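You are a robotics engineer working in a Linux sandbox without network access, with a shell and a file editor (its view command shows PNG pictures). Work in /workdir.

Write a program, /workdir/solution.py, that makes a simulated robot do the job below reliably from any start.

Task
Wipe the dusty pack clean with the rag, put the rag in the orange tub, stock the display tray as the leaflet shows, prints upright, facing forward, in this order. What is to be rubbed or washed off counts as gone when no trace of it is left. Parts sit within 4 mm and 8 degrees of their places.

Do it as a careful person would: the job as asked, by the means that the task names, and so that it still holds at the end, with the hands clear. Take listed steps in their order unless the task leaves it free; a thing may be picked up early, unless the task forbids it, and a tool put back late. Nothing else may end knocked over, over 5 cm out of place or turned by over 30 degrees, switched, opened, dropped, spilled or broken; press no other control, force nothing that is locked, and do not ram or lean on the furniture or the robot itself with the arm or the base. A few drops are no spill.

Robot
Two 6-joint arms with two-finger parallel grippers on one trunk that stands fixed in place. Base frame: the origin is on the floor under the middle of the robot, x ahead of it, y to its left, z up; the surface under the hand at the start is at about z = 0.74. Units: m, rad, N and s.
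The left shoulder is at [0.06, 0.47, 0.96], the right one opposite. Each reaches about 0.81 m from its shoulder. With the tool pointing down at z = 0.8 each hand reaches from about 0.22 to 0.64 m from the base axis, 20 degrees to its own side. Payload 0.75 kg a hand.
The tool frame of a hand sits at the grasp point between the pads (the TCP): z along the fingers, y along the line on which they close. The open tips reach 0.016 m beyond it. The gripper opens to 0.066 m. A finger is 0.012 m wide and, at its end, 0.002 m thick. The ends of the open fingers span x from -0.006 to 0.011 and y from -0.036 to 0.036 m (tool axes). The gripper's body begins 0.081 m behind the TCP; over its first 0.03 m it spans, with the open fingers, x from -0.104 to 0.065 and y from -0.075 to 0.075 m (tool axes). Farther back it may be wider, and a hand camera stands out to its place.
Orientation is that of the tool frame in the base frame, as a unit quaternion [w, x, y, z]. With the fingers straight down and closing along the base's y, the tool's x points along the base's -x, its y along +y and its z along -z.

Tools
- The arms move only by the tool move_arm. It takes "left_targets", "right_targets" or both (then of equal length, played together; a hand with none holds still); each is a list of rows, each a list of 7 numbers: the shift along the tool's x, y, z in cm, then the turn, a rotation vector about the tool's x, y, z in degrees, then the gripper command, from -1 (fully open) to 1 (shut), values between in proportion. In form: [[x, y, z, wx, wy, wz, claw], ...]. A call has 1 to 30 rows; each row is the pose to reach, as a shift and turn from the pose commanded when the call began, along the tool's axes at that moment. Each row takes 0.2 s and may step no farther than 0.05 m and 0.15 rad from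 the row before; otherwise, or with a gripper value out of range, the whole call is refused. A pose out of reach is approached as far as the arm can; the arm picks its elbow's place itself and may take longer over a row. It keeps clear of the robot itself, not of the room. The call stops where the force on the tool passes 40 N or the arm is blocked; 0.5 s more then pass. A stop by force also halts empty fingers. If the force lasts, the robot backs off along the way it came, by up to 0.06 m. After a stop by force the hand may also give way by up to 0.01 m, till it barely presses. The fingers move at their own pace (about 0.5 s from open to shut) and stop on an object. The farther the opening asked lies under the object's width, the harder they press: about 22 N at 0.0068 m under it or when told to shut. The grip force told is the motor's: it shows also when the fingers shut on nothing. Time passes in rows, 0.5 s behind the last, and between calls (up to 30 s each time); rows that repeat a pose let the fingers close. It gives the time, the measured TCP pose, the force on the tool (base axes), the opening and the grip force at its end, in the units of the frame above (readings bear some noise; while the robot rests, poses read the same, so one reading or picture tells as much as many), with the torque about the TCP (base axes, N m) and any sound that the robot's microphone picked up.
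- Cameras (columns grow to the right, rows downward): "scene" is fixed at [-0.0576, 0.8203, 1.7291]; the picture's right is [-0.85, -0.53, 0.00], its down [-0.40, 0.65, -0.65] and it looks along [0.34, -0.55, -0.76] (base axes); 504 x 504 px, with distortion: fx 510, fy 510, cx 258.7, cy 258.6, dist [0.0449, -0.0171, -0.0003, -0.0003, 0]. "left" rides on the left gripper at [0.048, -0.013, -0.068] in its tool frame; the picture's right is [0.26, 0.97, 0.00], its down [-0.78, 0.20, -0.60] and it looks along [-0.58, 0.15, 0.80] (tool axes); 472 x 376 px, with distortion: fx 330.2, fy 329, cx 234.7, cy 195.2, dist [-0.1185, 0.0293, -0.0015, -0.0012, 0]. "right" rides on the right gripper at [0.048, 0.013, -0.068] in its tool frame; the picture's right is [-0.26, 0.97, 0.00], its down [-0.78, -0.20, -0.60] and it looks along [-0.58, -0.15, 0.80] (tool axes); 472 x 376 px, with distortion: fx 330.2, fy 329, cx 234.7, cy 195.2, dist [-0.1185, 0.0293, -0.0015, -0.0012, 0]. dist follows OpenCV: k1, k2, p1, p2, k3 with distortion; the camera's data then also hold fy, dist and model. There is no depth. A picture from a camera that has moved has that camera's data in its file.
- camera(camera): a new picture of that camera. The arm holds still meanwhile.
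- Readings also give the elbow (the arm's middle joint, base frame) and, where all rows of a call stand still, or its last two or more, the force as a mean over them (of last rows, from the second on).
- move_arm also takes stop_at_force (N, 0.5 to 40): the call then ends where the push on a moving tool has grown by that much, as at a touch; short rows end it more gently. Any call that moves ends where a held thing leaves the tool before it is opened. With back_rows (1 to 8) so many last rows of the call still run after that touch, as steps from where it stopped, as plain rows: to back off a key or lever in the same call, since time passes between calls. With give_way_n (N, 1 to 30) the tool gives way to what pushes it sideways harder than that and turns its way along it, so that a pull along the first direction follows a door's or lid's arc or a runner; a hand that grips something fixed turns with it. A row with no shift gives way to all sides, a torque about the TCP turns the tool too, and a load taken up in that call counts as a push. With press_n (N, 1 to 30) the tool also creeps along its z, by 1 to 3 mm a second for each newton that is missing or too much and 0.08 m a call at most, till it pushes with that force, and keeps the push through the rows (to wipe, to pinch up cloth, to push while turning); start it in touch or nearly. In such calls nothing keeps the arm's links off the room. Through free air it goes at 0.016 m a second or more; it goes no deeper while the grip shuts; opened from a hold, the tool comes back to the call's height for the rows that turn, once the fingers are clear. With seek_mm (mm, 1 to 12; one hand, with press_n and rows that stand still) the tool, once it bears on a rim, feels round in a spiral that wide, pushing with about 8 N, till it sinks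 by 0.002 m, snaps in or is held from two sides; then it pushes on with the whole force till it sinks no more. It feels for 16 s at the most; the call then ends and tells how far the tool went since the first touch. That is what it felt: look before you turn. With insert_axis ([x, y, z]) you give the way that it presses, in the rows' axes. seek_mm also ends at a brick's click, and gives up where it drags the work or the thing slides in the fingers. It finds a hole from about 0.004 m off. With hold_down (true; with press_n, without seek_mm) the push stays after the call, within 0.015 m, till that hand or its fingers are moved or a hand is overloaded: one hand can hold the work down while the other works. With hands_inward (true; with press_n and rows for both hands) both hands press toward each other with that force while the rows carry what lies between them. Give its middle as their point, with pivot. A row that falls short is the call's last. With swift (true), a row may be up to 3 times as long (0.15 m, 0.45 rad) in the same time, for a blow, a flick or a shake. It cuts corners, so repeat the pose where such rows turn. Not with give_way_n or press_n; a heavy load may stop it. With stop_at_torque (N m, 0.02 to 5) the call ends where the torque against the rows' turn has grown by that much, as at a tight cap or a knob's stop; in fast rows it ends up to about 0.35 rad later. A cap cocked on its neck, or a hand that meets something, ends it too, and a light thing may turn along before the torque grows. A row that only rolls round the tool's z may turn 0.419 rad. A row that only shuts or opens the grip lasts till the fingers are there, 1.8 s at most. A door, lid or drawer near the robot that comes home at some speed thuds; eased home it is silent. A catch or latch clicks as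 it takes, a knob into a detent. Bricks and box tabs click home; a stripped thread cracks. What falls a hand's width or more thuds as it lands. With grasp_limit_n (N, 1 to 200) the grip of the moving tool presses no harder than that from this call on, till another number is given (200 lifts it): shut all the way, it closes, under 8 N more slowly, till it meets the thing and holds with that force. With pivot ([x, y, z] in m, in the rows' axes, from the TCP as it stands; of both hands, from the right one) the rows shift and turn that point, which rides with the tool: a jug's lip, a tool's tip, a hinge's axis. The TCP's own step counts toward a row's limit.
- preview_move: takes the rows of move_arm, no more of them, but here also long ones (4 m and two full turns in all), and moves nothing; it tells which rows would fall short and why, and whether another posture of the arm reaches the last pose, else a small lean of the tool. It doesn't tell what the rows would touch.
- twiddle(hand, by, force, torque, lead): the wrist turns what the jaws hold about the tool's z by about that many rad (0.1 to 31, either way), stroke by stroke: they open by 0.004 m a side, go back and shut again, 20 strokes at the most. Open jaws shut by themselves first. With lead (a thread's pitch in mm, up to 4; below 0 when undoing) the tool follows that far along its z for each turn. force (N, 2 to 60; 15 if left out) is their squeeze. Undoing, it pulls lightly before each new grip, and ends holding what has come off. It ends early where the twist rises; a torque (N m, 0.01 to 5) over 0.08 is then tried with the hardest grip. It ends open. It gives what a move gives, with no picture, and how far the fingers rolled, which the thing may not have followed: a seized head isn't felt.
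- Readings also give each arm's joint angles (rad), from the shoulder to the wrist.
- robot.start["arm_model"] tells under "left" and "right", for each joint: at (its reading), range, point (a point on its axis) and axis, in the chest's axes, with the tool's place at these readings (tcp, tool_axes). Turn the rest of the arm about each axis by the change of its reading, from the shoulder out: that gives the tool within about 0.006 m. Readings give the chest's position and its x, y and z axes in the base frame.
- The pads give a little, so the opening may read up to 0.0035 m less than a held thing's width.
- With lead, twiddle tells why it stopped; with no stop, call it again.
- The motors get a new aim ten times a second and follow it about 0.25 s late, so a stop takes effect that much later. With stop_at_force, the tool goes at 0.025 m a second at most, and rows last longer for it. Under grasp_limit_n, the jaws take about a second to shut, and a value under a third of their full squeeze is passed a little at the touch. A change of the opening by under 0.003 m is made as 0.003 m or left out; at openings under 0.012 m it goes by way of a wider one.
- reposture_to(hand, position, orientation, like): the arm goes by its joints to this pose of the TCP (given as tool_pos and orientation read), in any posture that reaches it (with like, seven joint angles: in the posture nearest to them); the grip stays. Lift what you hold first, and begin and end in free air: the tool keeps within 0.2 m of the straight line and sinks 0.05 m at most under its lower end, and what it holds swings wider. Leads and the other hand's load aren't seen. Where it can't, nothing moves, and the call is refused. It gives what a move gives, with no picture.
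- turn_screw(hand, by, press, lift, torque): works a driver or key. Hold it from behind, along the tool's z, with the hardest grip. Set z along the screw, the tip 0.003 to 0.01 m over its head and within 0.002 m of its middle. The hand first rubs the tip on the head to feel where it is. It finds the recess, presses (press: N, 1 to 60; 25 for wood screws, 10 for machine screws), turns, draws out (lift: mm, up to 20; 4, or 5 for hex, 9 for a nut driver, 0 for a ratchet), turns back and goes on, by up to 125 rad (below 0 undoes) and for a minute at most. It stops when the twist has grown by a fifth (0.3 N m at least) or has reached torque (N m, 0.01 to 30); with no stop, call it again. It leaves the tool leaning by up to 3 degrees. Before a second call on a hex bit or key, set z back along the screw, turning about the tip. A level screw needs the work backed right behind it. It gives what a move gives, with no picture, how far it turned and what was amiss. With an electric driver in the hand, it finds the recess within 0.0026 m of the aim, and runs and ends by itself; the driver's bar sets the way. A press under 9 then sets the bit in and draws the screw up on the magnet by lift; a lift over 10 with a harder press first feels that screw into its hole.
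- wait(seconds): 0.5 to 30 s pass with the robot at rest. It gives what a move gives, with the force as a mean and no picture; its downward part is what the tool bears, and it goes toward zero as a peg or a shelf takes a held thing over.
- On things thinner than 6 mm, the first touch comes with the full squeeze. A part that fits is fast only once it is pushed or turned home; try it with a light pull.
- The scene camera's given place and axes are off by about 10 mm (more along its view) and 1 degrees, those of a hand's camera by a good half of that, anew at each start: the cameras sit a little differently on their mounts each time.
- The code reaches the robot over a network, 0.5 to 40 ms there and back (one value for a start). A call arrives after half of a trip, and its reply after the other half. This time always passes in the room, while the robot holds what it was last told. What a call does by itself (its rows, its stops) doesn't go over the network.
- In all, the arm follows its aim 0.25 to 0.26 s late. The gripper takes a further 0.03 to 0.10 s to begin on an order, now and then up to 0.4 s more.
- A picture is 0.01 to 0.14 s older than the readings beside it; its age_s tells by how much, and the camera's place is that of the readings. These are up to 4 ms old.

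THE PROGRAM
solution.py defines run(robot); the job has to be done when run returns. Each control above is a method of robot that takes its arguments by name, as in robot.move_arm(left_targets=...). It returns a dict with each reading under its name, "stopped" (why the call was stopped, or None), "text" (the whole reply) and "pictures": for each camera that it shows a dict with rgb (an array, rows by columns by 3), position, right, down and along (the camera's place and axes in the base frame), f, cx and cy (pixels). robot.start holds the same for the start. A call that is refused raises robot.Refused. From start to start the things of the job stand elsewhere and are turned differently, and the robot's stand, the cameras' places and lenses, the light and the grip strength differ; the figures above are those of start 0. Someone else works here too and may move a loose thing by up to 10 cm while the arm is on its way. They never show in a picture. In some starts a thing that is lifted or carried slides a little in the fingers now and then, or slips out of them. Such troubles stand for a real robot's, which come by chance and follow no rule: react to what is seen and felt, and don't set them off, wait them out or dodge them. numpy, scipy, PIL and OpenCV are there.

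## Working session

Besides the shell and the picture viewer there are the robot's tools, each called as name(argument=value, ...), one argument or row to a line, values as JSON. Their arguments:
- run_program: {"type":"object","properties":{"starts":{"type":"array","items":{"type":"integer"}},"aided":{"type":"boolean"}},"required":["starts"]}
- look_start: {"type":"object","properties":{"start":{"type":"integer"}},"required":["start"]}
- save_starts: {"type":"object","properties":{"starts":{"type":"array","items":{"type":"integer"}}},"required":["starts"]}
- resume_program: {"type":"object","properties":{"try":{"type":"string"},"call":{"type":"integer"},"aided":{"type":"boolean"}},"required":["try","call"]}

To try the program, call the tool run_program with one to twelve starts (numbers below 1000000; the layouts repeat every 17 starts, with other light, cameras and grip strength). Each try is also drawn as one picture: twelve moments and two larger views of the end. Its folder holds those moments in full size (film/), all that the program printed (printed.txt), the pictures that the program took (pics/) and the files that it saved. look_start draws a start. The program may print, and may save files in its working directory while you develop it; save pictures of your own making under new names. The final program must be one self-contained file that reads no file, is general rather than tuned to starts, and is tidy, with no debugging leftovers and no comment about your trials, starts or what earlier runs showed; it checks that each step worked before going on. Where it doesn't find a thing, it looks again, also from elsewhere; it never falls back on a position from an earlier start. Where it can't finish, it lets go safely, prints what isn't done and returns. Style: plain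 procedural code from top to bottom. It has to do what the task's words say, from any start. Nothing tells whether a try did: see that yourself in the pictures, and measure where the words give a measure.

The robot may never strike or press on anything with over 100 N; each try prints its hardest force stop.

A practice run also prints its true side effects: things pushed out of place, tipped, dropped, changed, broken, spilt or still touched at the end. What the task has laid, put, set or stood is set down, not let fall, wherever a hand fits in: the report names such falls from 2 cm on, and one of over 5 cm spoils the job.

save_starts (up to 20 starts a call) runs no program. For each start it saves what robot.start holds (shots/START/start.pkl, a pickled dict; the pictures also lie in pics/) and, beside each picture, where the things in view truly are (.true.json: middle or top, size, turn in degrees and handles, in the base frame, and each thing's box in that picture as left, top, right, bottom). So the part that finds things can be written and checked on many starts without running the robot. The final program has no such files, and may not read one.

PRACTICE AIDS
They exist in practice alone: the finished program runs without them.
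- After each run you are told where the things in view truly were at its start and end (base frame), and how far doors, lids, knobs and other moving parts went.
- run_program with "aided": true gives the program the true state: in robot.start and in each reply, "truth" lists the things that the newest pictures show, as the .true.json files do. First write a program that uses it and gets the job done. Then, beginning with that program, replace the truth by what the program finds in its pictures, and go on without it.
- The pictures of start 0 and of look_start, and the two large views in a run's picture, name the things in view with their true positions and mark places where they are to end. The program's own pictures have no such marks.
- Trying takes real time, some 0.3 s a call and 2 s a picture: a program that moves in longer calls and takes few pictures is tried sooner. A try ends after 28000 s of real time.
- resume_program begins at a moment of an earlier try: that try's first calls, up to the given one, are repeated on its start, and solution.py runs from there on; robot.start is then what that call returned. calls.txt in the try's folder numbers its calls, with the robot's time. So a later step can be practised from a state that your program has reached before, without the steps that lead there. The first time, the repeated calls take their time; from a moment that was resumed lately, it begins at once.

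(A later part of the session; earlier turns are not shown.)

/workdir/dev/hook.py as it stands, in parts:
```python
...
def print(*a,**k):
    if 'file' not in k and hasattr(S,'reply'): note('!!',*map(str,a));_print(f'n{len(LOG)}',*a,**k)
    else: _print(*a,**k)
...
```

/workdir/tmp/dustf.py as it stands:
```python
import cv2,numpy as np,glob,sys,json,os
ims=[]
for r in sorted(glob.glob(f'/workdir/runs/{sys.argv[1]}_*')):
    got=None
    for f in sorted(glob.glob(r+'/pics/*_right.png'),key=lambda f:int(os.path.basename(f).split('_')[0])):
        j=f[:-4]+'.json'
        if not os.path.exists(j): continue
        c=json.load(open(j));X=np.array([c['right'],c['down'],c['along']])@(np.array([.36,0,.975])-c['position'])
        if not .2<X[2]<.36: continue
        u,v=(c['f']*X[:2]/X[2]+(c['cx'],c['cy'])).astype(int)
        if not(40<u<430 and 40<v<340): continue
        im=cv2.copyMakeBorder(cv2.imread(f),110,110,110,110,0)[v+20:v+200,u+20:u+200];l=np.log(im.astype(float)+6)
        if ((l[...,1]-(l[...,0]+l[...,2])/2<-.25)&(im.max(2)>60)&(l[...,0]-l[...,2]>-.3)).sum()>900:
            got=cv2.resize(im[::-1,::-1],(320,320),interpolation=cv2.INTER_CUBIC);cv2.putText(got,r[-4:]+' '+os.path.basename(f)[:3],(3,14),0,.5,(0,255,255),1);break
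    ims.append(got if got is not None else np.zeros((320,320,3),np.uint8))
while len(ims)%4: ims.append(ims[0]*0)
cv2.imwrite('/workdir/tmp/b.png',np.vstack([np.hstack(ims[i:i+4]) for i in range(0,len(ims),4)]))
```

run_program(
  starts=[8025,8027,8029,8030,8031,8032,8034,8035,8036,8038,8039,8040],
)

```text
start 8025: the program ran to its end; ended at 1239 s after 634 calls; force stops 0; side effects: none; picture: runs/049_start8025/film.png
truly, at the start (base frame, m): rag middle [0.282, 0.112, 0.752], its own corners [[0.368, 0.166, 0.747], [0.309, 0.109, 0.743], [0.225, 0.022, 0.743], [0.238, 0.169, 0.743]], 50% lying open; dusty pack middle [0.472, 0.136, 0.804], turned -82.0 degrees; tub top [0.303, 0.267, 0.744], turned -93.0 degrees; display tray middle [0.422, -0.093, 0.767], turned -86.0 degrees; purple rack middle [0.423, -0.511, 0.767], turned 107.0 degrees; new sweet cracker pack middle [0.493, 0.24, 0.804], turned -82.0 degrees; new sweet cracker pack middle [0.528, 0.245, 0.804], turned -82.0 degrees; new sweet cracker pack middle [0.578, 0.152, 0.804], turned -82.0 degrees; purple price ticket middle [0.276, -0.261, 0.785], turned -90.0 degrees; blue rack middle [0.466, -0.318, 0.767], turned 86.0 degrees; new salted cracker pack middle [0.457, 0.235, 0.804], turned -82.0 degrees; new salted cracker pack middle [0.507, 0.141, 0.804], turned -82.0 degrees; new salted cracker pack middle [0.543, 0.146, 0.804], turned -82.0 degrees; new salted cracker pack middle [0.564, 0.251, 0.804], turned -82.0 degrees; blue price ticket middle [0.276, -0.341, 0.785], turned -90.0 degrees; red sign middle [0.279, -0.451, 0.83], turned -90.0 degrees
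truly, at the end (base frame, m): rag middle [0.282, 0.276, 0.758], its own corners [[0.351, 0.245, 0.747], [0.291, 0.263, 0.748], [0.225, 0.204, 0.747], [0.25, 0.345, 0.747]], 45% lying open; dusty pack middle [0.48, -0.037, 0.807], turned -86.0 degrees; display tray middle [0.421, -0.094, 0.767], turned -86.0 degrees; purple rack middle [0.417, -0.041, 0.77], turned -86.0 degrees; new sweet cracker pack middle [0.444, -0.04, 0.807], turned -86.0 degrees; new sweet cracker pack middle [0.408, -0.042, 0.807], turned -86.0 degrees; new sweet cracker pack middle [0.372, -0.044, 0.807], turned -86.0 degrees; purple price ticket middle [0.306, -0.05, 0.805], turned -86.0 degrees; blue rack middle [0.425, -0.146, 0.77], turned -85.0 degrees; new salted cracker pack middle [0.38, -0.149, 0.807], turned -85.0 degrees; new salted cracker pack middle [0.488, -0.14, 0.807], turned -85.0 degrees; new salted cracker pack middle [0.452, -0.142, 0.807], turned -85.0 degrees; new salted cracker pack middle [0.416, -0.146, 0.807], turned -85.0 degrees; blue price ticket middle [0.314, -0.154, 0.805], turned -86.0 degrees; red sign middle [0.533, -0.086, 0.85], turned -86.0 degrees; ticket block middle [0.305, -0.358, 0.757], turned -78.0 degrees
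plug_card: Dropped: right
The job is done.

start 8027: the program ran to its end; ended at 1169 s after 595 calls; force stops 0; side effects: none; picture: runs/049_start8027/film.png
truly, at the start (base frame, m): rag middle [0.282, 0.062, 0.752], its own corners [[0.368, 0.116, 0.747], [0.309, 0.059, 0.743], [0.225, -0.028, 0.743], [0.238, 0.119, 0.743]], 50% lying open; dusty pack middle [0.474, 0.066, 0.804], turned -89.0 degrees; tub top [0.321, 0.222, 0.744], turned -91.0 degrees; display tray middle [0.428, -0.122, 0.767], turned -90.0 degrees; purple rack middle [0.589, -0.563, 0.767], turned 102.0 degrees; new sweet cracker pack middle [0.508, 0.167, 0.804], turned -89.0 degrees; new sweet cracker pack middle [0.544, 0.168, 0.804], turned -89.0 degrees; new sweet cracker pack middle [0.582, 0.068, 0.804], turned -89.0 degrees; purple price ticket middle [0.247, -0.337, 0.785], turned -80.0 degrees; blue rack middle [0.463, -0.368, 0.767], turned 134.0 degrees; new salted cracker pack middle [0.472, 0.166, 0.804], turned -89.0 degrees; new salted cracker pack middle [0.51, 0.067, 0.804], turned -89.0 degrees; new salted cracker pack middle [0.546, 0.068, 0.804], turned -89.0 degrees; new salted cracker pack middle [0.58, 0.168, 0.804], turned -89.0 degrees; blue price ticket middle [0.26, -0.416, 0.785], turned -80.0 degrees; red sign middle [0.281, -0.524, 0.83], turned -80.0 degrees
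truly, at the end (base frame, m): rag middle [0.344, 0.217, 0.76], its own corners [[0.353, 0.149, 0.747], [0.348, 0.199, 0.754], [0.253, 0.202, 0.747], [0.385, 0.287, 0.747]], 46% lying open; dusty pack middle [0.492, -0.069, 0.807], turned -90.0 degrees; tub top [0.321, 0.222, 0.744], turned -91.0 degrees; display tray middle [0.428, -0.122, 0.767], turned -91.0 degrees; purple rack middle [0.429, -0.069, 0.77], turned -90.0 degrees; new sweet cracker pack middle [0.456, -0.069, 0.807], turned -90.0 degrees; new sweet cracker pack middle [0.42, -0.067, 0.807], turned -90.0 degrees; new sweet cracker pack middle [0.384, -0.067, 0.807], turned -90.0 degrees; purple price ticket middle [0.316, -0.068, 0.805], turned -91.0 degrees; blue rack middle [0.429, -0.173, 0.77], turned -91.0 degrees; new salted cracker pack middle [0.384, -0.172, 0.807], turned -91.0 degrees; new salted cracker pack middle [0.492, -0.172, 0.807], turned -91.0 degrees; new salted cracker pack middle [0.456, -0.172, 0.807], turned -91.0 degrees; new salted cracker pack middle [0.42, -0.173, 0.807], turned -91.0 degrees; blue price ticket middle [0.315, -0.172, 0.805], turned -91.0 degrees; red sign middle [0.537, -0.122, 0.85], turned -91.0 degrees
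set_rack: Moved: blue rack
The job is done.

start 8029: the program ran to its end; ended at 1247 s after 631 calls; force stops 0; side effects: none; picture: runs/049_start8029/film.png
truly, at the start (base frame, m): rag middle [0.382, 0.212, 0.752], its own corners [[0.468, 0.266, 0.747], [0.409, 0.209, 0.743], [0.325, 0.122, 0.743], [0.338, 0.269, 0.743]], 50% lying open; dusty pack middle [0.551, 0.223, 0.804], turned -90.0 degrees; tub top [0.402, 0.399, 0.744], turned -99.0 degrees; display tray middle [0.517, 0.011, 0.767], turned -83.0 degrees; purple rack middle [0.593, -0.416, 0.767], turned 168.0 degrees; new sweet cracker pack middle [0.588, 0.322, 0.804], turned -90.0 degrees; new sweet cracker pack middle [0.624, 0.322, 0.804], turned -90.0 degrees; new sweet cracker pack middle [0.659, 0.222, 0.804], turned -90.0 degrees; purple price ticket middle [0.354, -0.227, 0.785], turned -78.0 degrees; blue rack middle [0.604, -0.222, 0.767], turned -98.0 degrees; new salted cracker pack middle [0.552, 0.323, 0.804], turned -90.0 degrees; new salted cracker pack middle [0.587, 0.222, 0.804], turned -90.0 degrees; new salted cracker pack middle [0.623, 0.222, 0.804], turned -90.0 degrees; new salted cracker pack middle [0.66, 0.322, 0.804], turned -90.0 degrees; blue price ticket middle [0.371, -0.306, 0.785], turned -78.0 degrees; red sign middle [0.396, -0.413, 0.83], turned -78.0 degrees
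truly, at the end (base frame, m): rag middle [0.401, 0.416, 0.76], its own corners [[0.441, 0.347, 0.747], [0.405, 0.395, 0.747], [0.339, 0.433, 0.747], [0.403, 0.468, 0.747]], 42% lying open; dusty pack middle [0.577, 0.064, 0.807], turned -86.0 degrees; tub top [0.402, 0.399, 0.744], turned -99.0 degrees; display tray middle [0.519, 0.008, 0.767], turned -85.0 degrees; purple rack middle [0.515, 0.06, 0.77], turned -86.0 degrees; new sweet cracker pack middle [0.542, 0.062, 0.807], turned -86.0 degrees; new sweet cracker pack middle [0.506, 0.06, 0.807], turned -86.0 degrees; new sweet cracker pack middle [0.47, 0.058, 0.807], turned -86.0 degrees; purple price ticket middle [0.403, 0.051, 0.805], turned -85.0 degrees; blue rack middle [0.524, -0.043, 0.77], turned -85.0 degrees; new salted cracker pack middle [0.479, -0.046, 0.807], turned -85.0 degrees; new salted cracker pack middle [0.587, -0.038, 0.807], turned -85.0 degrees; new salted cracker pack middle [0.551, -0.041, 0.807], turned -85.0 degrees; new salted cracker pack middle [0.515, -0.043, 0.807], turned -85.0 degrees; blue price ticket middle [0.412, -0.053, 0.805], turned -85.0 degrees; red sign middle [0.631, 0.017, 0.85], turned -86.0 degrees
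The job is done.

start 8030: the program ran to its end; ended at 1104 s after 574 calls; force stops 0; side effects: none; picture: runs/049_start8030/film.png
truly, at the start (base frame, m): rag middle [0.282, 0.162, 0.752], its own corners [[0.368, 0.216, 0.747], [0.309, 0.159, 0.743], [0.225, 0.072, 0.743], [0.238, 0.219, 0.743]], 50% lying open; dusty pack middle [0.46, 0.172, 0.804], turned -91.0 degrees; display tray middle [0.458, -0.075, 0.767], turned -91.0 degrees; purple rack middle [0.459, -0.452, 0.767], turned 105.0 degrees; new sweet cracker pack middle [0.497, 0.272, 0.804], turned -91.0 degrees; new sweet cracker pack middle [0.533, 0.271, 0.804], turned -91.0 degrees; new sweet cracker pack middle [0.568, 0.171, 0.804], turned -91.0 degrees; purple price ticket middle [0.282, -0.152, 0.785], turned -90.0 degrees; blue rack middle [0.454, -0.274, 0.767], turned -95.0 degrees; new salted cracker pack middle [0.461, 0.272, 0.804], turned -91.0 degrees; new salted cracker pack middle [0.496, 0.172, 0.804], turned -91.0 degrees; new salted cracker pack middle [0.532, 0.172, 0.804], turned -91.0 degrees; new salted cracker pack middle [0.569, 0.271, 0.804], turned -91.0 degrees; blue price ticket middle [0.282, -0.232, 0.785], turned -90.0 degrees; red sign middle [0.285, -0.342, 0.83], turned -90.0 degrees; delivery insert middle [0.505, 0.222, 0.767], turned -91.0 degrees
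truly, at the end (base frame, m): rag middle [0.3, 0.371, 0.76], its own corners [[0.33, 0.307, 0.747], [0.293, 0.355, 0.747], [0.236, 0.365, 0.747], [0.299, 0.434, 0.747]], 40% lying open; dusty pack middle [0.522, -0.024, 0.807], turned -91.0 degrees; tub top [0.309, 0.357, 0.744], turned -99.0 degrees; display tray middle [0.458, -0.075, 0.767], turned -91.0 degrees; purple rack middle [0.46, -0.022, 0.77], turned -91.0 degrees; new sweet cracker pack middle [0.486, -0.022, 0.807], turned -91.0 degrees; new sweet cracker pack middle [0.45, -0.021, 0.807], turned -91.0 degrees; new sweet cracker pack middle [0.414, -0.021, 0.807], turned -91.0 degrees; purple price ticket middle [0.347, -0.021, 0.805], turned -91.0 degrees; blue rack middle [0.457, -0.126, 0.77], turned -91.0 degrees; new salted cracker pack middle [0.412, -0.126, 0.807], turned -91.0 degrees; new salted cracker pack middle [0.52, -0.127, 0.807], turned -91.0 degrees; new salted cracker pack middle [0.484, -0.127, 0.807], turned -91.0 degrees; new salted cracker pack middle [0.448, -0.127, 0.807], turned -91.0 degrees; blue price ticket middle [0.346, -0.125, 0.805], turned -91.0 degrees; red sign middle [0.57, -0.076, 0.85], turned -91.0 degrees
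The job is done.

start 8031: the program ran to its end; ended at 1211 s after 637 calls; force stops 0; side effects: none; picture: runs/049_start8031/film.png
truly, at the start (base frame, m): rag middle [0.382, 0.112, 0.752], its own corners [[0.468, 0.166, 0.747], [0.409, 0.109, 0.743], [0.325, 0.022, 0.743], [0.338, 0.169, 0.743]], 50% lying open; dusty pack middle [0.562, 0.153, 0.804], turned -96.0 degrees; tub top [0.409, 0.274, 0.744], turned -90.0 degrees; display tray middle [0.47, -0.111, 0.767], turned -90.0 degrees; purple rack middle [0.628, -0.508, 0.767], turned -103.0 degrees; new sweet cracker pack middle [0.608, 0.249, 0.804], turned -96.0 degrees; new sweet cracker pack middle [0.644, 0.245, 0.804], turned -96.0 degrees; new sweet cracker pack middle [0.669, 0.142, 0.804], turned -96.0 degrees; purple price ticket middle [0.397, -0.287, 0.785], turned -90.0 degrees; blue rack middle [0.553, -0.356, 0.767], turned -100.0 degrees; new salted cracker pack middle [0.572, 0.252, 0.804], turned -96.0 degrees; new salted cracker pack middle [0.598, 0.149, 0.804], turned -96.0 degrees; new salted cracker pack middle [0.634, 0.146, 0.804], turned -96.0 degrees; new salted cracker pack middle [0.68, 0.242, 0.804], turned -96.0 degrees; blue price ticket middle [0.397, -0.367, 0.785], turned -90.0 degrees; red sign middle [0.399, -0.477, 0.83], turned -90.0 degrees
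truly, at the end (base frame, m): rag middle [0.434, 0.27, 0.759], its own corners [[0.467, 0.209, 0.747], [0.46, 0.259, 0.752], [0.339, 0.254, 0.747], [0.468, 0.34, 0.747]], 44% lying open; dusty pack middle [0.536, -0.057, 0.807], turned -91.0 degrees; tub top [0.409, 0.274, 0.744], turned -90.0 degrees; display tray middle [0.471, -0.109, 0.767], turned -91.0 degrees; purple rack middle [0.473, -0.057, 0.77], turned -91.0 degrees; new sweet cracker pack middle [0.5, -0.057, 0.807], turned -91.0 degrees; new sweet cracker pack middle [0.464, -0.056, 0.807], turned -91.0 degrees; new sweet cracker pack middle [0.428, -0.056, 0.807], turned -91.0 degrees; purple price ticket middle [0.36, -0.055, 0.805], turned -90.0 degrees; blue rack middle [0.47, -0.162, 0.77], turned -91.0 degrees; new salted cracker pack middle [0.425, -0.16, 0.807], turned -91.0 degrees; new salted cracker pack middle [0.533, -0.162, 0.807], turned -91.0 degrees; new salted cracker pack middle [0.497, -0.161, 0.807], turned -91.0 degrees; new salted cracker pack middle [0.461, -0.161, 0.807], turned -91.0 degrees; blue price ticket middle [0.358, -0.159, 0.805], turned -91.0 degrees; red sign middle [0.586, -0.111, 0.85], turned -91.0 degrees
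The job is done.

start 8032: the program ran to its end; ended at 1150 s after 595 calls; force stops 0; side effects: none; picture: runs/049_start8032/film.png
truly, at the start (base frame, m): rag middle [0.332, 0.112, 0.752], its own corners [[0.418, 0.166, 0.747], [0.359, 0.109, 0.743], [0.275, 0.022, 0.743], [0.288, 0.169, 0.743]], 50% lying open; dusty pack middle [0.52, 0.105, 0.804], turned -86.0 degrees; tub top [0.354, 0.311, 0.744], turned -100.0 degrees; display tray middle [0.503, -0.098, 0.767], turned -98.0 degrees; purple rack middle [0.566, -0.537, 0.767], turned -49.0 degrees; new sweet cracker pack middle [0.549, 0.208, 0.804], turned -86.0 degrees; new sweet cracker pack middle [0.585, 0.21, 0.804], turned -86.0 degrees; new sweet cracker pack middle [0.628, 0.113, 0.804], turned -86.0 degrees; purple price ticket middle [0.347, -0.325, 0.785], turned -103.0 degrees; blue rack middle [0.555, -0.351, 0.767], turned -87.0 degrees; new salted cracker pack middle [0.513, 0.205, 0.804], turned -86.0 degrees; new salted cracker pack middle [0.556, 0.108, 0.804], turned -86.0 degrees; new salted cracker pack middle [0.592, 0.11, 0.804], turned -86.0 degrees; new salted cracker pack middle [0.621, 0.213, 0.804], turned -86.0 degrees; blue price ticket middle [0.329, -0.403, 0.785], turned -103.0 degrees; red sign middle [0.306, -0.511, 0.83], turned -103.0 degrees
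truly, at the end (base frame, m): rag middle [0.342, 0.323, 0.763], its own corners [[0.403, 0.258, 0.755], [0.351, 0.303, 0.749], [0.304, 0.3, 0.747], [0.356, 0.386, 0.746]], 38% lying open; dusty pack middle [0.573, -0.055, 0.807], turned -98.0 degrees; display tray middle [0.503, -0.098, 0.767], turned -98.0 degrees; purple rack middle [0.511, -0.046, 0.77], turned -98.0 degrees; new sweet cracker pack middle [0.537, -0.05, 0.807], turned -98.0 degrees; new sweet cracker pack middle [0.502, -0.045, 0.807], turned -98.0 degrees; new sweet cracker pack middle [0.466, -0.039, 0.807], turned -98.0 degrees; purple price ticket middle [0.399, -0.032, 0.805], turned -98.0 degrees; blue rack middle [0.497, -0.149, 0.77], turned -98.0 degrees; new salted cracker pack middle [0.452, -0.142, 0.807], turned -98.0 degrees; new salted cracker pack middle [0.559, -0.157, 0.807], turned -98.0 degrees; new salted cracker pack middle [0.523, -0.152, 0.807], turned -98.0 degrees; new salted cracker pack middle [0.488, -0.147, 0.807], turned -98.0 degrees; blue price ticket middle [0.385, -0.134, 0.805], turned -98.0 degrees; red sign middle [0.615, -0.113, 0.85], turned -98.0 degrees; ticket block middle [0.322, -0.424, 0.757], turned -104.0 degrees
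The job is done.

start 8034: the program ran to its end; ended at 1116 s after 583 calls; force stops 0; side effects: none; picture: runs/049_start8034/film.png
truly, at the start (base frame, m): rag middle [0.282, 0.062, 0.752], its own corners [[0.368, 0.116, 0.747], [0.309, 0.059, 0.743], [0.225, -0.028, 0.743], [0.238, 0.119, 0.743]], 50% lying open; dusty pack middle [0.468, 0.065, 0.804], turned -83.0 degrees; tub top [0.306, 0.241, 0.744], turned -86.0 degrees; display tray middle [0.462, -0.147, 0.767], turned -96.0 degrees; purple rack middle [0.595, -0.592, 0.767], turned 110.0 degrees; new sweet cracker pack middle [0.491, 0.168, 0.804], turned -83.0 degrees; new sweet cracker pack middle [0.527, 0.173, 0.804], turned -83.0 degrees; new sweet cracker pack middle [0.575, 0.078, 0.804], turned -83.0 degrees; purple price ticket middle [0.248, -0.37, 0.785], turned -80.0 degrees; blue rack middle [0.434, -0.399, 0.767], turned -91.0 degrees; new salted cracker pack middle [0.455, 0.164, 0.804], turned -83.0 degrees; new salted cracker pack middle [0.504, 0.069, 0.804], turned -83.0 degrees; new salted cracker pack middle [0.539, 0.074, 0.804], turned -83.0 degrees; new salted cracker pack middle [0.563, 0.178, 0.804], turned -83.0 degrees; blue price ticket middle [0.263, -0.449, 0.785], turned -80.0 degrees; red sign middle [0.285, -0.557, 0.83], turned -80.0 degrees
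truly, at the end (base frame, m): rag middle [0.318, 0.254, 0.76], its own corners [[0.336, 0.191, 0.747], [0.328, 0.236, 0.752], [0.231, 0.237, 0.747], [0.326, 0.317, 0.746]], 43% lying open; dusty pack middle [0.532, -0.103, 0.807], turned -96.0 degrees; tub top [0.306, 0.241, 0.744], turned -86.0 degrees; display tray middle [0.462, -0.147, 0.767], turned -96.0 degrees; purple rack middle [0.469, -0.095, 0.77], turned -96.0 degrees; new sweet cracker pack middle [0.496, -0.098, 0.807], turned -96.0 degrees; new sweet cracker pack middle [0.46, -0.094, 0.807], turned -96.0 degrees; new sweet cracker pack middle [0.425, -0.09, 0.807], turned -96.0 degrees; purple price ticket middle [0.356, -0.084, 0.805], turned -96.0 degrees; blue rack middle [0.456, -0.199, 0.77], turned -96.0 degrees; new salted cracker pack middle [0.411, -0.193, 0.807], turned -96.0 degrees; new salted cracker pack middle [0.518, -0.206, 0.807], turned -96.0 degrees; new salted cracker pack middle [0.483, -0.202, 0.807], turned -96.0 degrees; new salted cracker pack middle [0.447, -0.198, 0.807], turned -96.0 degrees; blue price ticket middle [0.345, -0.187, 0.805], turned -96.0 degrees; red sign middle [0.574, -0.159, 0.85], turned -96.0 degrees
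The job is done.

start 8035: the program ran to its end; ended at 1316 s after 679 calls; force stops 0; side effects: none; picture: runs/049_start8035/film.png
truly, at the start (base frame, m): rag middle [0.382, 0.212, 0.752], its own corners [[0.468, 0.266, 0.747], [0.409, 0.209, 0.743], [0.325, 0.122, 0.743], [0.338, 0.269, 0.743]], 50% lying open; dusty pack middle [0.565, 0.222, 0.804], turned -85.0 degrees; tub top [0.414, 0.431, 0.744], turned -93.0 degrees; display tray middle [0.56, -0.012, 0.767], turned -90.0 degrees; purple rack middle [0.637, -0.413, 0.767], turned -27.0 degrees; new sweet cracker pack middle [0.593, 0.325, 0.804], turned -85.0 degrees; new sweet cracker pack middle [0.629, 0.327, 0.804], turned -85.0 degrees; new sweet cracker pack middle [0.673, 0.231, 0.804], turned -85.0 degrees; purple price ticket middle [0.38, -0.226, 0.785], turned -80.0 degrees; blue rack middle [0.659, -0.233, 0.767], turned -102.0 degrees; new salted cracker pack middle [0.557, 0.322, 0.804], turned -85.0 degrees; new salted cracker pack middle [0.601, 0.225, 0.804], turned -85.0 degrees; new salted cracker pack middle [0.637, 0.228, 0.804], turned -85.0 degrees; new salted cracker pack middle [0.665, 0.33, 0.804], turned -85.0 degrees; blue price ticket middle [0.394, -0.304, 0.785], turned -80.0 degrees; red sign middle [0.415, -0.412, 0.83], turned -80.0 degrees
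truly, at the end (base frame, m): rag middle [0.423, 0.444, 0.761], its own corners [[0.437, 0.377, 0.747], [0.43, 0.425, 0.752], [0.341, 0.452, 0.747], [0.429, 0.504, 0.747]], 40% lying open; dusty pack middle [0.626, 0.033, 0.807], turned -94.0 degrees; tub top [0.414, 0.431, 0.744], turned -93.0 degrees; display tray middle [0.56, -0.016, 0.767], turned -93.0 degrees; purple rack middle [0.563, 0.037, 0.77], turned -94.0 degrees; new sweet cracker pack middle [0.59, 0.036, 0.807], turned -94.0 degrees; new sweet cracker pack middle [0.554, 0.039, 0.807], turned -94.0 degrees; new sweet cracker pack middle [0.518, 0.041, 0.807], turned -94.0 degrees; purple price ticket middle [0.451, 0.043, 0.805], turned -94.0 degrees; blue rack middle [0.556, -0.067, 0.77], turned -93.0 degrees; new salted cracker pack middle [0.511, -0.064, 0.807], turned -93.0 degrees; new salted cracker pack middle [0.619, -0.07, 0.807], turned -93.0 degrees; new salted cracker pack middle [0.583, -0.068, 0.807], turned -93.0 degrees; new salted cracker pack middle [0.547, -0.065, 0.807], turned -93.0 degrees; blue price ticket middle [0.444, -0.061, 0.805], turned -93.0 degrees; red sign middle [0.671, -0.022, 0.85], turned -94.0 degrees
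The job is done.

start 8036: the program ran to its end; ended at 1194 s after 627 calls; force stops 0; side effects: none; picture: runs/049_start8036/film.png
truly, at the start (base frame, m): rag middle [0.282, 0.112, 0.752], its own corners [[0.368, 0.166, 0.747], [0.309, 0.109, 0.743], [0.225, 0.022, 0.743], [0.238, 0.169, 0.743]], 50% lying open; dusty pack middle [0.455, 0.156, 0.804], turned -93.0 degrees; tub top [0.303, 0.316, 0.744], turned -97.0 degrees; display tray middle [0.464, -0.086, 0.767], turned -86.0 degrees; purple rack middle [0.525, -0.451, 0.767], turned -15.0 degrees; new sweet cracker pack middle [0.497, 0.254, 0.804], turned -93.0 degrees; new sweet cracker pack middle [0.532, 0.252, 0.804], turned -93.0 degrees; new sweet cracker pack middle [0.563, 0.15, 0.804], turned -93.0 degrees; purple price ticket middle [0.294, -0.261, 0.785], turned -80.0 degrees; blue rack middle [0.471, -0.287, 0.767], turned -91.0 degrees; new salted cracker pack middle [0.461, 0.256, 0.804], turned -93.0 degrees; new salted cracker pack middle [0.491, 0.154, 0.804], turned -93.0 degrees; new salted cracker pack middle [0.527, 0.152, 0.804], turned -93.0 degrees; new salted cracker pack middle [0.568, 0.25, 0.804], turned -93.0 degrees; blue price ticket middle [0.309, -0.34, 0.785], turned -80.0 degrees; red sign middle [0.33, -0.448, 0.83], turned -80.0 degrees
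truly, at the end (base frame, m): rag middle [0.3, 0.329, 0.76], its own corners [[0.372, 0.269, 0.758], [0.311, 0.309, 0.747], [0.236, 0.313, 0.746], [0.303, 0.378, 0.747]], 40% lying open; dusty pack middle [0.521, -0.033, 0.807], turned -91.0 degrees; tub top [0.303, 0.316, 0.744], turned -97.0 degrees; display tray middle [0.455, -0.085, 0.767], turned -91.0 degrees; purple rack middle [0.458, -0.032, 0.77], turned -91.0 degrees; new sweet cracker pack middle [0.485, -0.033, 0.807], turned -91.0 degrees; new sweet cracker pack middle [0.449, -0.031, 0.807], turned -91.0 degrees; new sweet cracker pack middle [0.413, -0.03, 0.807], turned -91.0 degrees; purple price ticket middle [0.344, -0.031, 0.805], turned -91.0 degrees; blue rack middle [0.455, -0.136, 0.77], turned -90.0 degrees; new salted cracker pack middle [0.41, -0.135, 0.807], turned -90.0 degrees; new salted cracker pack middle [0.518, -0.135, 0.807], turned -90.0 degrees; new salted cracker pack middle [0.482, -0.136, 0.807], turned -90.0 degrees; new salted cracker pack middle [0.446, -0.135, 0.807], turned -90.0 degrees; blue price ticket middle [0.341, -0.135, 0.805], turned -91.0 degrees; red sign middle [0.567, -0.086, 0.85], turned -91.0 degrees
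The job is done.

start 8038: the program ran to its end; ended at 1116 s after 598 calls; force stops 0; side effects: none; picture: runs/049_start8038/film.png
truly, at the start (base frame, m): rag middle [0.282, 0.162, 0.752], its own corners [[0.368, 0.216, 0.747], [0.309, 0.159, 0.743], [0.225, 0.072, 0.743], [0.238, 0.219, 0.743]], 50% lying open; dusty pack middle [0.471, 0.153, 0.804], turned -86.0 degrees; tub top [0.308, 0.328, 0.744], turned -94.0 degrees; display tray middle [0.439, -0.058, 0.767], turned -93.0 degrees; purple rack middle [0.467, -0.484, 0.767], turned -179.0 degrees; new sweet cracker pack middle [0.5, 0.255, 0.804], turned -86.0 degrees; new sweet cracker pack middle [0.536, 0.258, 0.804], turned -86.0 degrees; new sweet cracker pack middle [0.579, 0.161, 0.804], turned -86.0 degrees; purple price ticket middle [0.311, -0.278, 0.785], turned -99.0 degrees; blue rack middle [0.484, -0.273, 0.767], turned -77.0 degrees; new salted cracker pack middle [0.464, 0.253, 0.804], turned -86.0 degrees; new salted cracker pack middle [0.507, 0.156, 0.804], turned -86.0 degrees; new salted cracker pack middle [0.543, 0.158, 0.804], turned -86.0 degrees; new salted cracker pack middle [0.572, 0.26, 0.804], turned -86.0 degrees; blue price ticket middle [0.298, -0.357, 0.785], turned -99.0 degrees; red sign middle [0.283, -0.465, 0.83], turned -99.0 degrees
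truly, at the end (base frame, m): rag middle [0.295, 0.341, 0.763], its own corners [[0.367, 0.286, 0.755], [0.305, 0.321, 0.752], [0.259, 0.309, 0.747], [0.299, 0.403, 0.746]], 38% lying open; dusty pack middle [0.504, -0.011, 0.807], turned -94.0 degrees; tub top [0.308, 0.328, 0.744], turned -94.0 degrees; display tray middle [0.439, -0.058, 0.767], turned -94.0 degrees; purple rack middle [0.441, -0.006, 0.77], turned -94.0 degrees; new sweet cracker pack middle [0.468, -0.007, 0.807], turned -94.0 degrees; new sweet cracker pack middle [0.432, -0.005, 0.807], turned -94.0 degrees; new sweet cracker pack middle [0.396, -0.002, 0.807], turned -94.0 degrees; purple price ticket middle [0.331, 0.002, 0.805], turned -94.0 degrees; blue rack middle [0.435, -0.111, 0.77], turned -94.0 degrees; new salted cracker pack middle [0.39, -0.106, 0.807], turned -94.0 degrees; new salted cracker pack middle [0.498, -0.114, 0.807], turned -94.0 degrees; new salted cracker pack middle [0.462, -0.112, 0.807], turned -94.0 degrees; new salted cracker pack middle [0.426, -0.109, 0.807], turned -94.0 degrees; blue price ticket middle [0.324, -0.102, 0.805], turned -94.0 degrees; red sign middle [0.55, -0.065, 0.85], turned -94.0 degrees
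The job is done.

start 8039: the program ran to its end; ended at 1263 s after 633 calls; force stops 0; side effects: none; picture: runs/049_start8039/film.png
truly, at the start (base frame, m): rag middle [0.382, 0.062, 0.752], its own corners [[0.468, 0.116, 0.747], [0.409, 0.059, 0.743], [0.325, -0.028, 0.743], [0.338, 0.119, 0.743]], 50% lying open; dusty pack middle [0.559, 0.105, 0.804], turned -91.0 degrees; tub top [0.407, 0.267, 0.744], turned -86.0 degrees; display tray middle [0.56, -0.18, 0.767], turned -91.0 degrees; purple rack middle [0.68, -0.495, 0.767], turned 95.0 degrees; new sweet cracker pack middle [0.596, 0.204, 0.804], turned -91.0 degrees; new sweet cracker pack middle [0.632, 0.204, 0.804], turned -91.0 degrees; new sweet cracker pack middle [0.667, 0.104, 0.804], turned -91.0 degrees; purple price ticket middle [0.357, -0.372, 0.785], turned -70.0 degrees; blue rack middle [0.572, -0.37, 0.767], turned -90.0 degrees; new salted cracker pack middle [0.56, 0.205, 0.804], turned -91.0 degrees; new salted cracker pack middle [0.595, 0.104, 0.804], turned -91.0 degrees; new salted cracker pack middle [0.631, 0.104, 0.804], turned -91.0 degrees; new salted cracker pack middle [0.668, 0.204, 0.804], turned -91.0 degrees; blue price ticket middle [0.384, -0.447, 0.785], turned -70.0 degrees; red sign middle [0.423, -0.55, 0.83], turned -70.0 degrees
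truly, at the end (base frame, m): rag middle [0.416, 0.282, 0.76], its own corners [[0.445, 0.217, 0.747], [0.424, 0.266, 0.752], [0.333, 0.27, 0.747], [0.409, 0.331, 0.747]], 42% lying open; dusty pack middle [0.616, -0.128, 0.807], turned -109.0 degrees; display tray middle [0.539, -0.159, 0.767], turned -109.0 degrees; purple rack middle [0.556, -0.109, 0.77], turned -109.0 degrees; new sweet cracker pack middle [0.582, -0.117, 0.807], turned -109.0 degrees; new sweet cracker pack middle [0.548, -0.105, 0.807], turned -109.0 degrees; new sweet cracker pack middle [0.514, -0.094, 0.807], turned -109.0 degrees; purple price ticket middle [0.449, -0.073, 0.805], turned -109.0 degrees; blue rack middle [0.523, -0.208, 0.77], turned -109.0 degrees; new salted cracker pack middle [0.481, -0.193, 0.807], turned -109.0 degrees; new salted cracker pack middle [0.583, -0.229, 0.807], turned -109.0 degrees; new salted cracker pack middle [0.549, -0.216, 0.807], turned -109.0 degrees; new salted cracker pack middle [0.515, -0.204, 0.807], turned -109.0 degrees; blue price ticket middle [0.416, -0.172, 0.805], turned -109.0 degrees; red sign middle [0.645, -0.195, 0.85], turned -110.0 degrees; ticket block middle [0.389, -0.466, 0.757], turned -70.0 degrees
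The job is done.

start 8040: the program ran to its end; ended at 1266 s after 641 calls; force stops 0; side effects: none; picture: runs/049_start8040/film.png
truly, at the start (base frame, m): rag middle [0.382, 0.212, 0.752], its own corners [[0.468, 0.266, 0.747], [0.409, 0.209, 0.743], [0.325, 0.122, 0.743], [0.338, 0.269, 0.743]], 50% lying open; dusty pack middle [0.571, 0.188, 0.804], turned -86.0 degrees; tub top [0.398, 0.392, 0.744], turned -86.0 degrees; display tray middle [0.522, 0.0, 0.767], turned -90.0 degrees; purple rack middle [0.698, -0.391, 0.767], turned 166.0 degrees; new sweet cracker pack middle [0.6, 0.29, 0.804], turned -86.0 degrees; new sweet cracker pack middle [0.636, 0.292, 0.804], turned -86.0 degrees; new sweet cracker pack middle [0.679, 0.195, 0.804], turned -86.0 degrees; purple price ticket middle [0.394, -0.197, 0.785], turned -100.0 degrees; blue rack middle [0.597, -0.204, 0.767], turned -76.0 degrees; new salted cracker pack middle [0.564, 0.287, 0.804], turned -86.0 degrees; new salted cracker pack middle [0.607, 0.19, 0.804], turned -86.0 degrees; new salted cracker pack middle [0.643, 0.193, 0.804], turned -86.0 degrees; new salted cracker pack middle [0.672, 0.295, 0.804], turned -86.0 degrees; blue price ticket middle [0.38, -0.276, 0.785], turned -100.0 degrees; red sign middle [0.362, -0.384, 0.83], turned -100.0 degrees
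truly, at the end (base frame, m): rag middle [0.407, 0.407, 0.761], its own corners [[0.436, 0.342, 0.747], [0.419, 0.389, 0.752], [0.323, 0.402, 0.747], [0.408, 0.467, 0.746]], 43% lying open; dusty pack middle [0.59, 0.046, 0.807], turned -93.0 degrees; tub top [0.398, 0.392, 0.744], turned -86.0 degrees; display tray middle [0.524, -0.002, 0.767], turned -93.0 degrees; purple rack middle [0.527, 0.05, 0.77], turned -93.0 degrees; new sweet cracker pack middle [0.554, 0.049, 0.807], turned -93.0 degrees; new sweet cracker pack middle [0.518, 0.051, 0.807], turned -93.0 degrees; new sweet cracker pack middle [0.482, 0.053, 0.807], turned -93.0 degrees; purple price ticket middle [0.415, 0.056, 0.805], turned -93.0 degrees; blue rack middle [0.52, -0.054, 0.77], turned -93.0 degrees; new salted cracker pack middle [0.475, -0.05, 0.807], turned -93.0 degrees; new salted cracker pack middle [0.583, -0.056, 0.807], turned -93.0 degrees; new salted cracker pack middle [0.547, -0.055, 0.807], turned -93.0 degrees; new salted cracker pack middle [0.511, -0.052, 0.807], turned -93.0 degrees; blue price ticket middle [0.409, -0.048, 0.805], turned -93.0 degrees; red sign middle [0.639, -0.008, 0.85], turned -93.0 degrees
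The job is done.
```

```bash
cd /workdir && cmp solution.py tmp/final4.py && echo "solution.py == final4" && cmp solution.py runs/049_start8025/solution.py && echo "== ran"
python3 tmp/dustf.py 049 && cp tmp/b.png tmp/c.png
python3 - <<'E'
import cv2,numpy as np,glob,os
ims=[]
for r in sorted(glob.glob('/workdir/runs/049_*')):
    f=sorted(glob.glob(r+'/film/*'))
    if not ims: print([os.path.basename(x) for x in f])
    im=cv2.imread([x for x in f if x.endswith(('png','jpg'))][-1]);
    if not ims: print(im.shape)
    ims.append((r,im))
E
```

```text
solution.py == final4
== ran
['00_0s.png', '01_22s.png', '02_68s.png', '03_107s.png', '04_184s.png', '05_264s.png', '06_413s.png', '07_586s.png', '08_726s.png', '09_850s.png', '10_1056s.png', '11_1239s.png']
(400, 640, 3)
```

View /workdir/tmp/c.png

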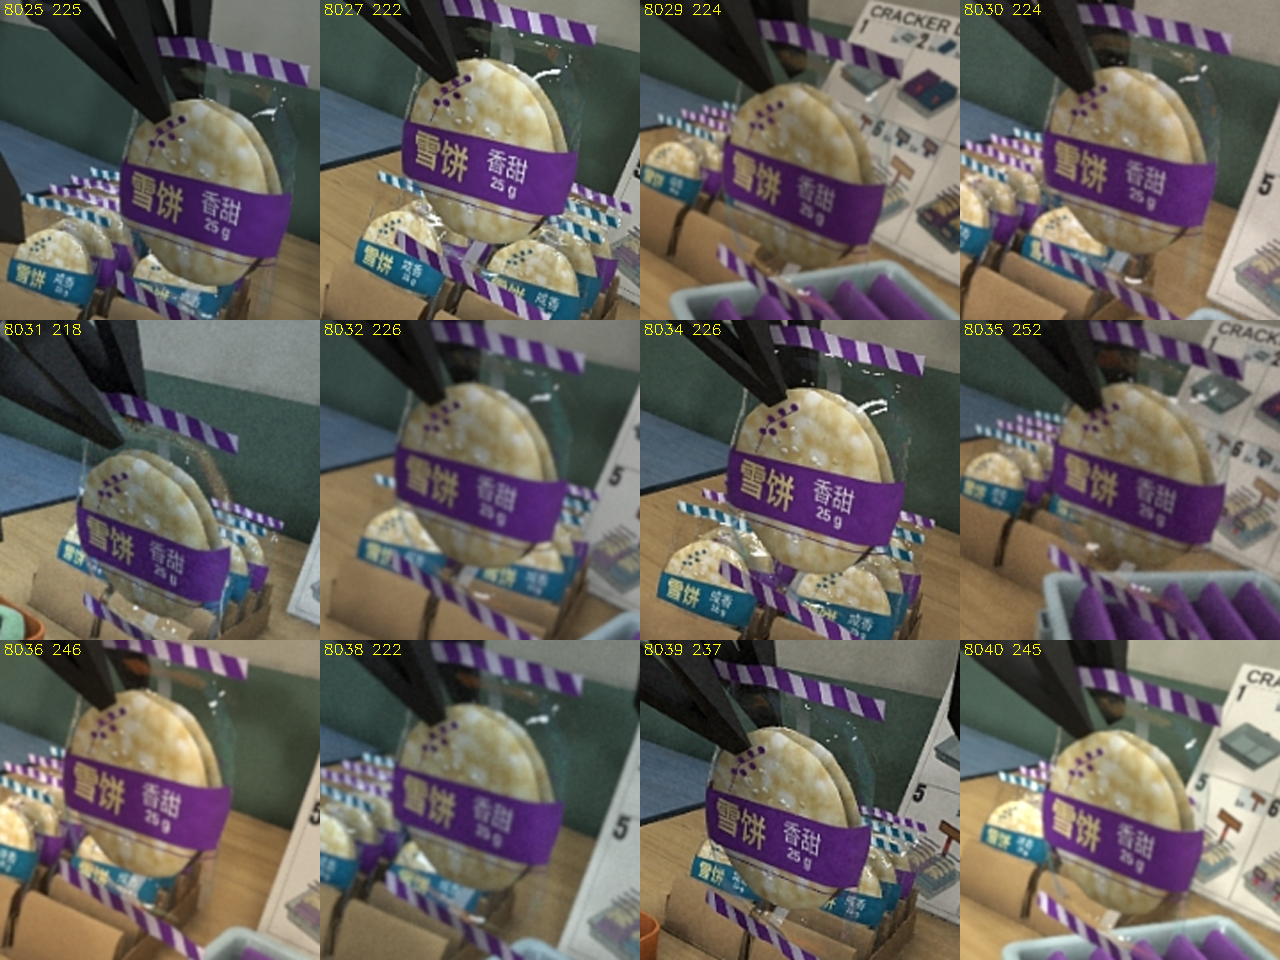

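```bash
cd /workdir && python3 - <<'E'
import cv2,numpy as np,glob,os
ims=[]
for r in sorted(glob.glob('/workdir/runs/049_*')):
    im=cv2.imread(sorted(glob.glob(r+'/film/*'))[-1])[30:380,120:470]
    im=cv2.resize(im,(385,385),interpolation=cv2.INTER_CUBIC);cv2.putText(im,r[-4:],(3,14),0,.5,(0,255,255),1);ims.append(im)
cv2.imwrite('tmp/a.png',np.vstack([np.hstack(ims[i:i+4]) for i in range(0,12,4)]))
# true end places (mm) copied from the report: tray x y yaw; purple rack, 4 purple packs rear->front, purple ticket, blue rack, 4 blue packs rear->front, blue ticket, sign
D={8025:"421 -94 -86; 417 -41 480 -37 444 -40 408 -42 372 -44 306 -50 425 -146 488 -140 452 -142 416 -146 380 -149 314 -154 533 -86",
8027:"428 -122 -91; 429 -69 492 -69 456 -69 420 -67 384 -67 316 -68 429 -173 492 -172 456 -172 420 -173 384 -172 315 -172 537 -122",
8029:"519 8 -85; 515 60 577 64 542 62 506 60 470 58 403 51 524 -43 587 -38 551 -41 515 -43 479 -46 412 -53 631 17",
8030:"458 -75 -91; 460 -22 522 -24 486 -22 450 -21 414 -21 347 -21 457 -126 520 -127 484 -127 448 -127 412 -126 346 -125 570 -76",
8031:"471 -109 -91; 473 -57 536 -57 500 -57 464 -56 428 -56 360 -55 470 -162 533 -162 497 -161 461 -161 425 -160 358 -159 586 -111",
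8032:"503 -98 -98; 511 -46 573 -55 537 -50 502 -45 466 -39 399 -32 497 -149 559 -157 523 -152 488 -147 452 -142 385 -134 615 -113",
8034:"462 -147 -96; 469 -95 532 -103 496 -98 460 -94 425 -90 356 -84 456 -199 518 -206 483 -202 447 -198 411 -193 345 -187 574 -159",
8035:"560 -16 -93; 563 37 626 33 590 36 554 39 518 41 451 43 556 -67 619 -70 583 -68 547 -65 511 -64 444 -61 671 -22",
8036:"455 -85 -91; 458 -32 521 -33 485 -33 449 -31 413 -30 344 -31 455 -136 518 -135 482 -136 446 -135 410 -135 341 -135 567 -86",
8038:"439 -58 -94; 441 -6 504 -11 468 -7 432 -5 396 -2 331 2 435 -111 498 -114 462 -112 426 -109 390 -106 324 -102 550 -65",
8039:"539 -159 -109; 556 -109 616 -128 582 -117 548 -105 514 -94 449 -73 523 -208 583 -229 549 -216 515 -204 481 -193 416 -172 645 -195",
8040:"524 -2 -93; 527 50 590 46 554 49 518 51 482 53 415 56 520 -54 583 -56 547 -55 511 -52 475 -50 409 -48 639 -8"}
lane=lambda x:[(x,0)]+[(x,36*k-44.4) for k in (3,2,1,0)]+[(x,-112.6)]
want=np.array(lane(-52)+lane(52)+[(0,112.6)]);names='pr p4 p3 p2 p1 pt br b4 b3 b2 b1 bt sign'.split()
for s,t in D.items():
    a,b=t.split(';');x,y,w=map(float,a.split());P=np.array(b.split(),float).reshape(-1,2)-(x,y);w=np.radians(w)
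    e=np.linalg.norm(P@np.array([[np.cos(w),-np.sin(w)],[np.sin(w),np.cos(w)]])-want,axis=1);print(s,'worst %.1f mm'%e.max(),names[e.argmax()],'mean %.1f'%e.mean())
E
ls runs/049_start8025/pics | grep png | tail -32 | tr '\n' ' '
```

```text
8025 worst 2.0 mm b3 mean 1.1
8027 worst 4.1 mm sign mean 2.0
8029 worst 2.1 mm p1 mean 1.0
8030 worst 1.9 mm p2 mean 1.1
8031 worst 2.4 mm sign mean 0.9
8032 worst 1.4 mm b2 mean 1.0
8034 worst 1.9 mm b4 mean 1.2
8035 worst 3.1 mm b2 mean 1.9
8036 worst 3.1 mm b4 mean 1.7
8038 worst 2.6 mm p1 mean 1.5
8039 worst 2.5 mm p4 mean 1.3
8040 worst 2.6 mm sign mean 1.3
522_left.png 524_left.png 527_left.png 531_right.png 542_right.png 545_right.png 548_right.png 550_right.png 552_right.png 556_right.png 558_right.png 575_left.png 589_right.png 601_left.png 602_right.png 608_left.png 618_left.png 621_left.png 624_right.png 627_right.png 635_left.png 636_right.png 642_left.png 649_left.png 652_left.png 657_right.png 660_right.png 667_left.png 668_right.png 673_left.png 682_left.png 685_left.png 
```

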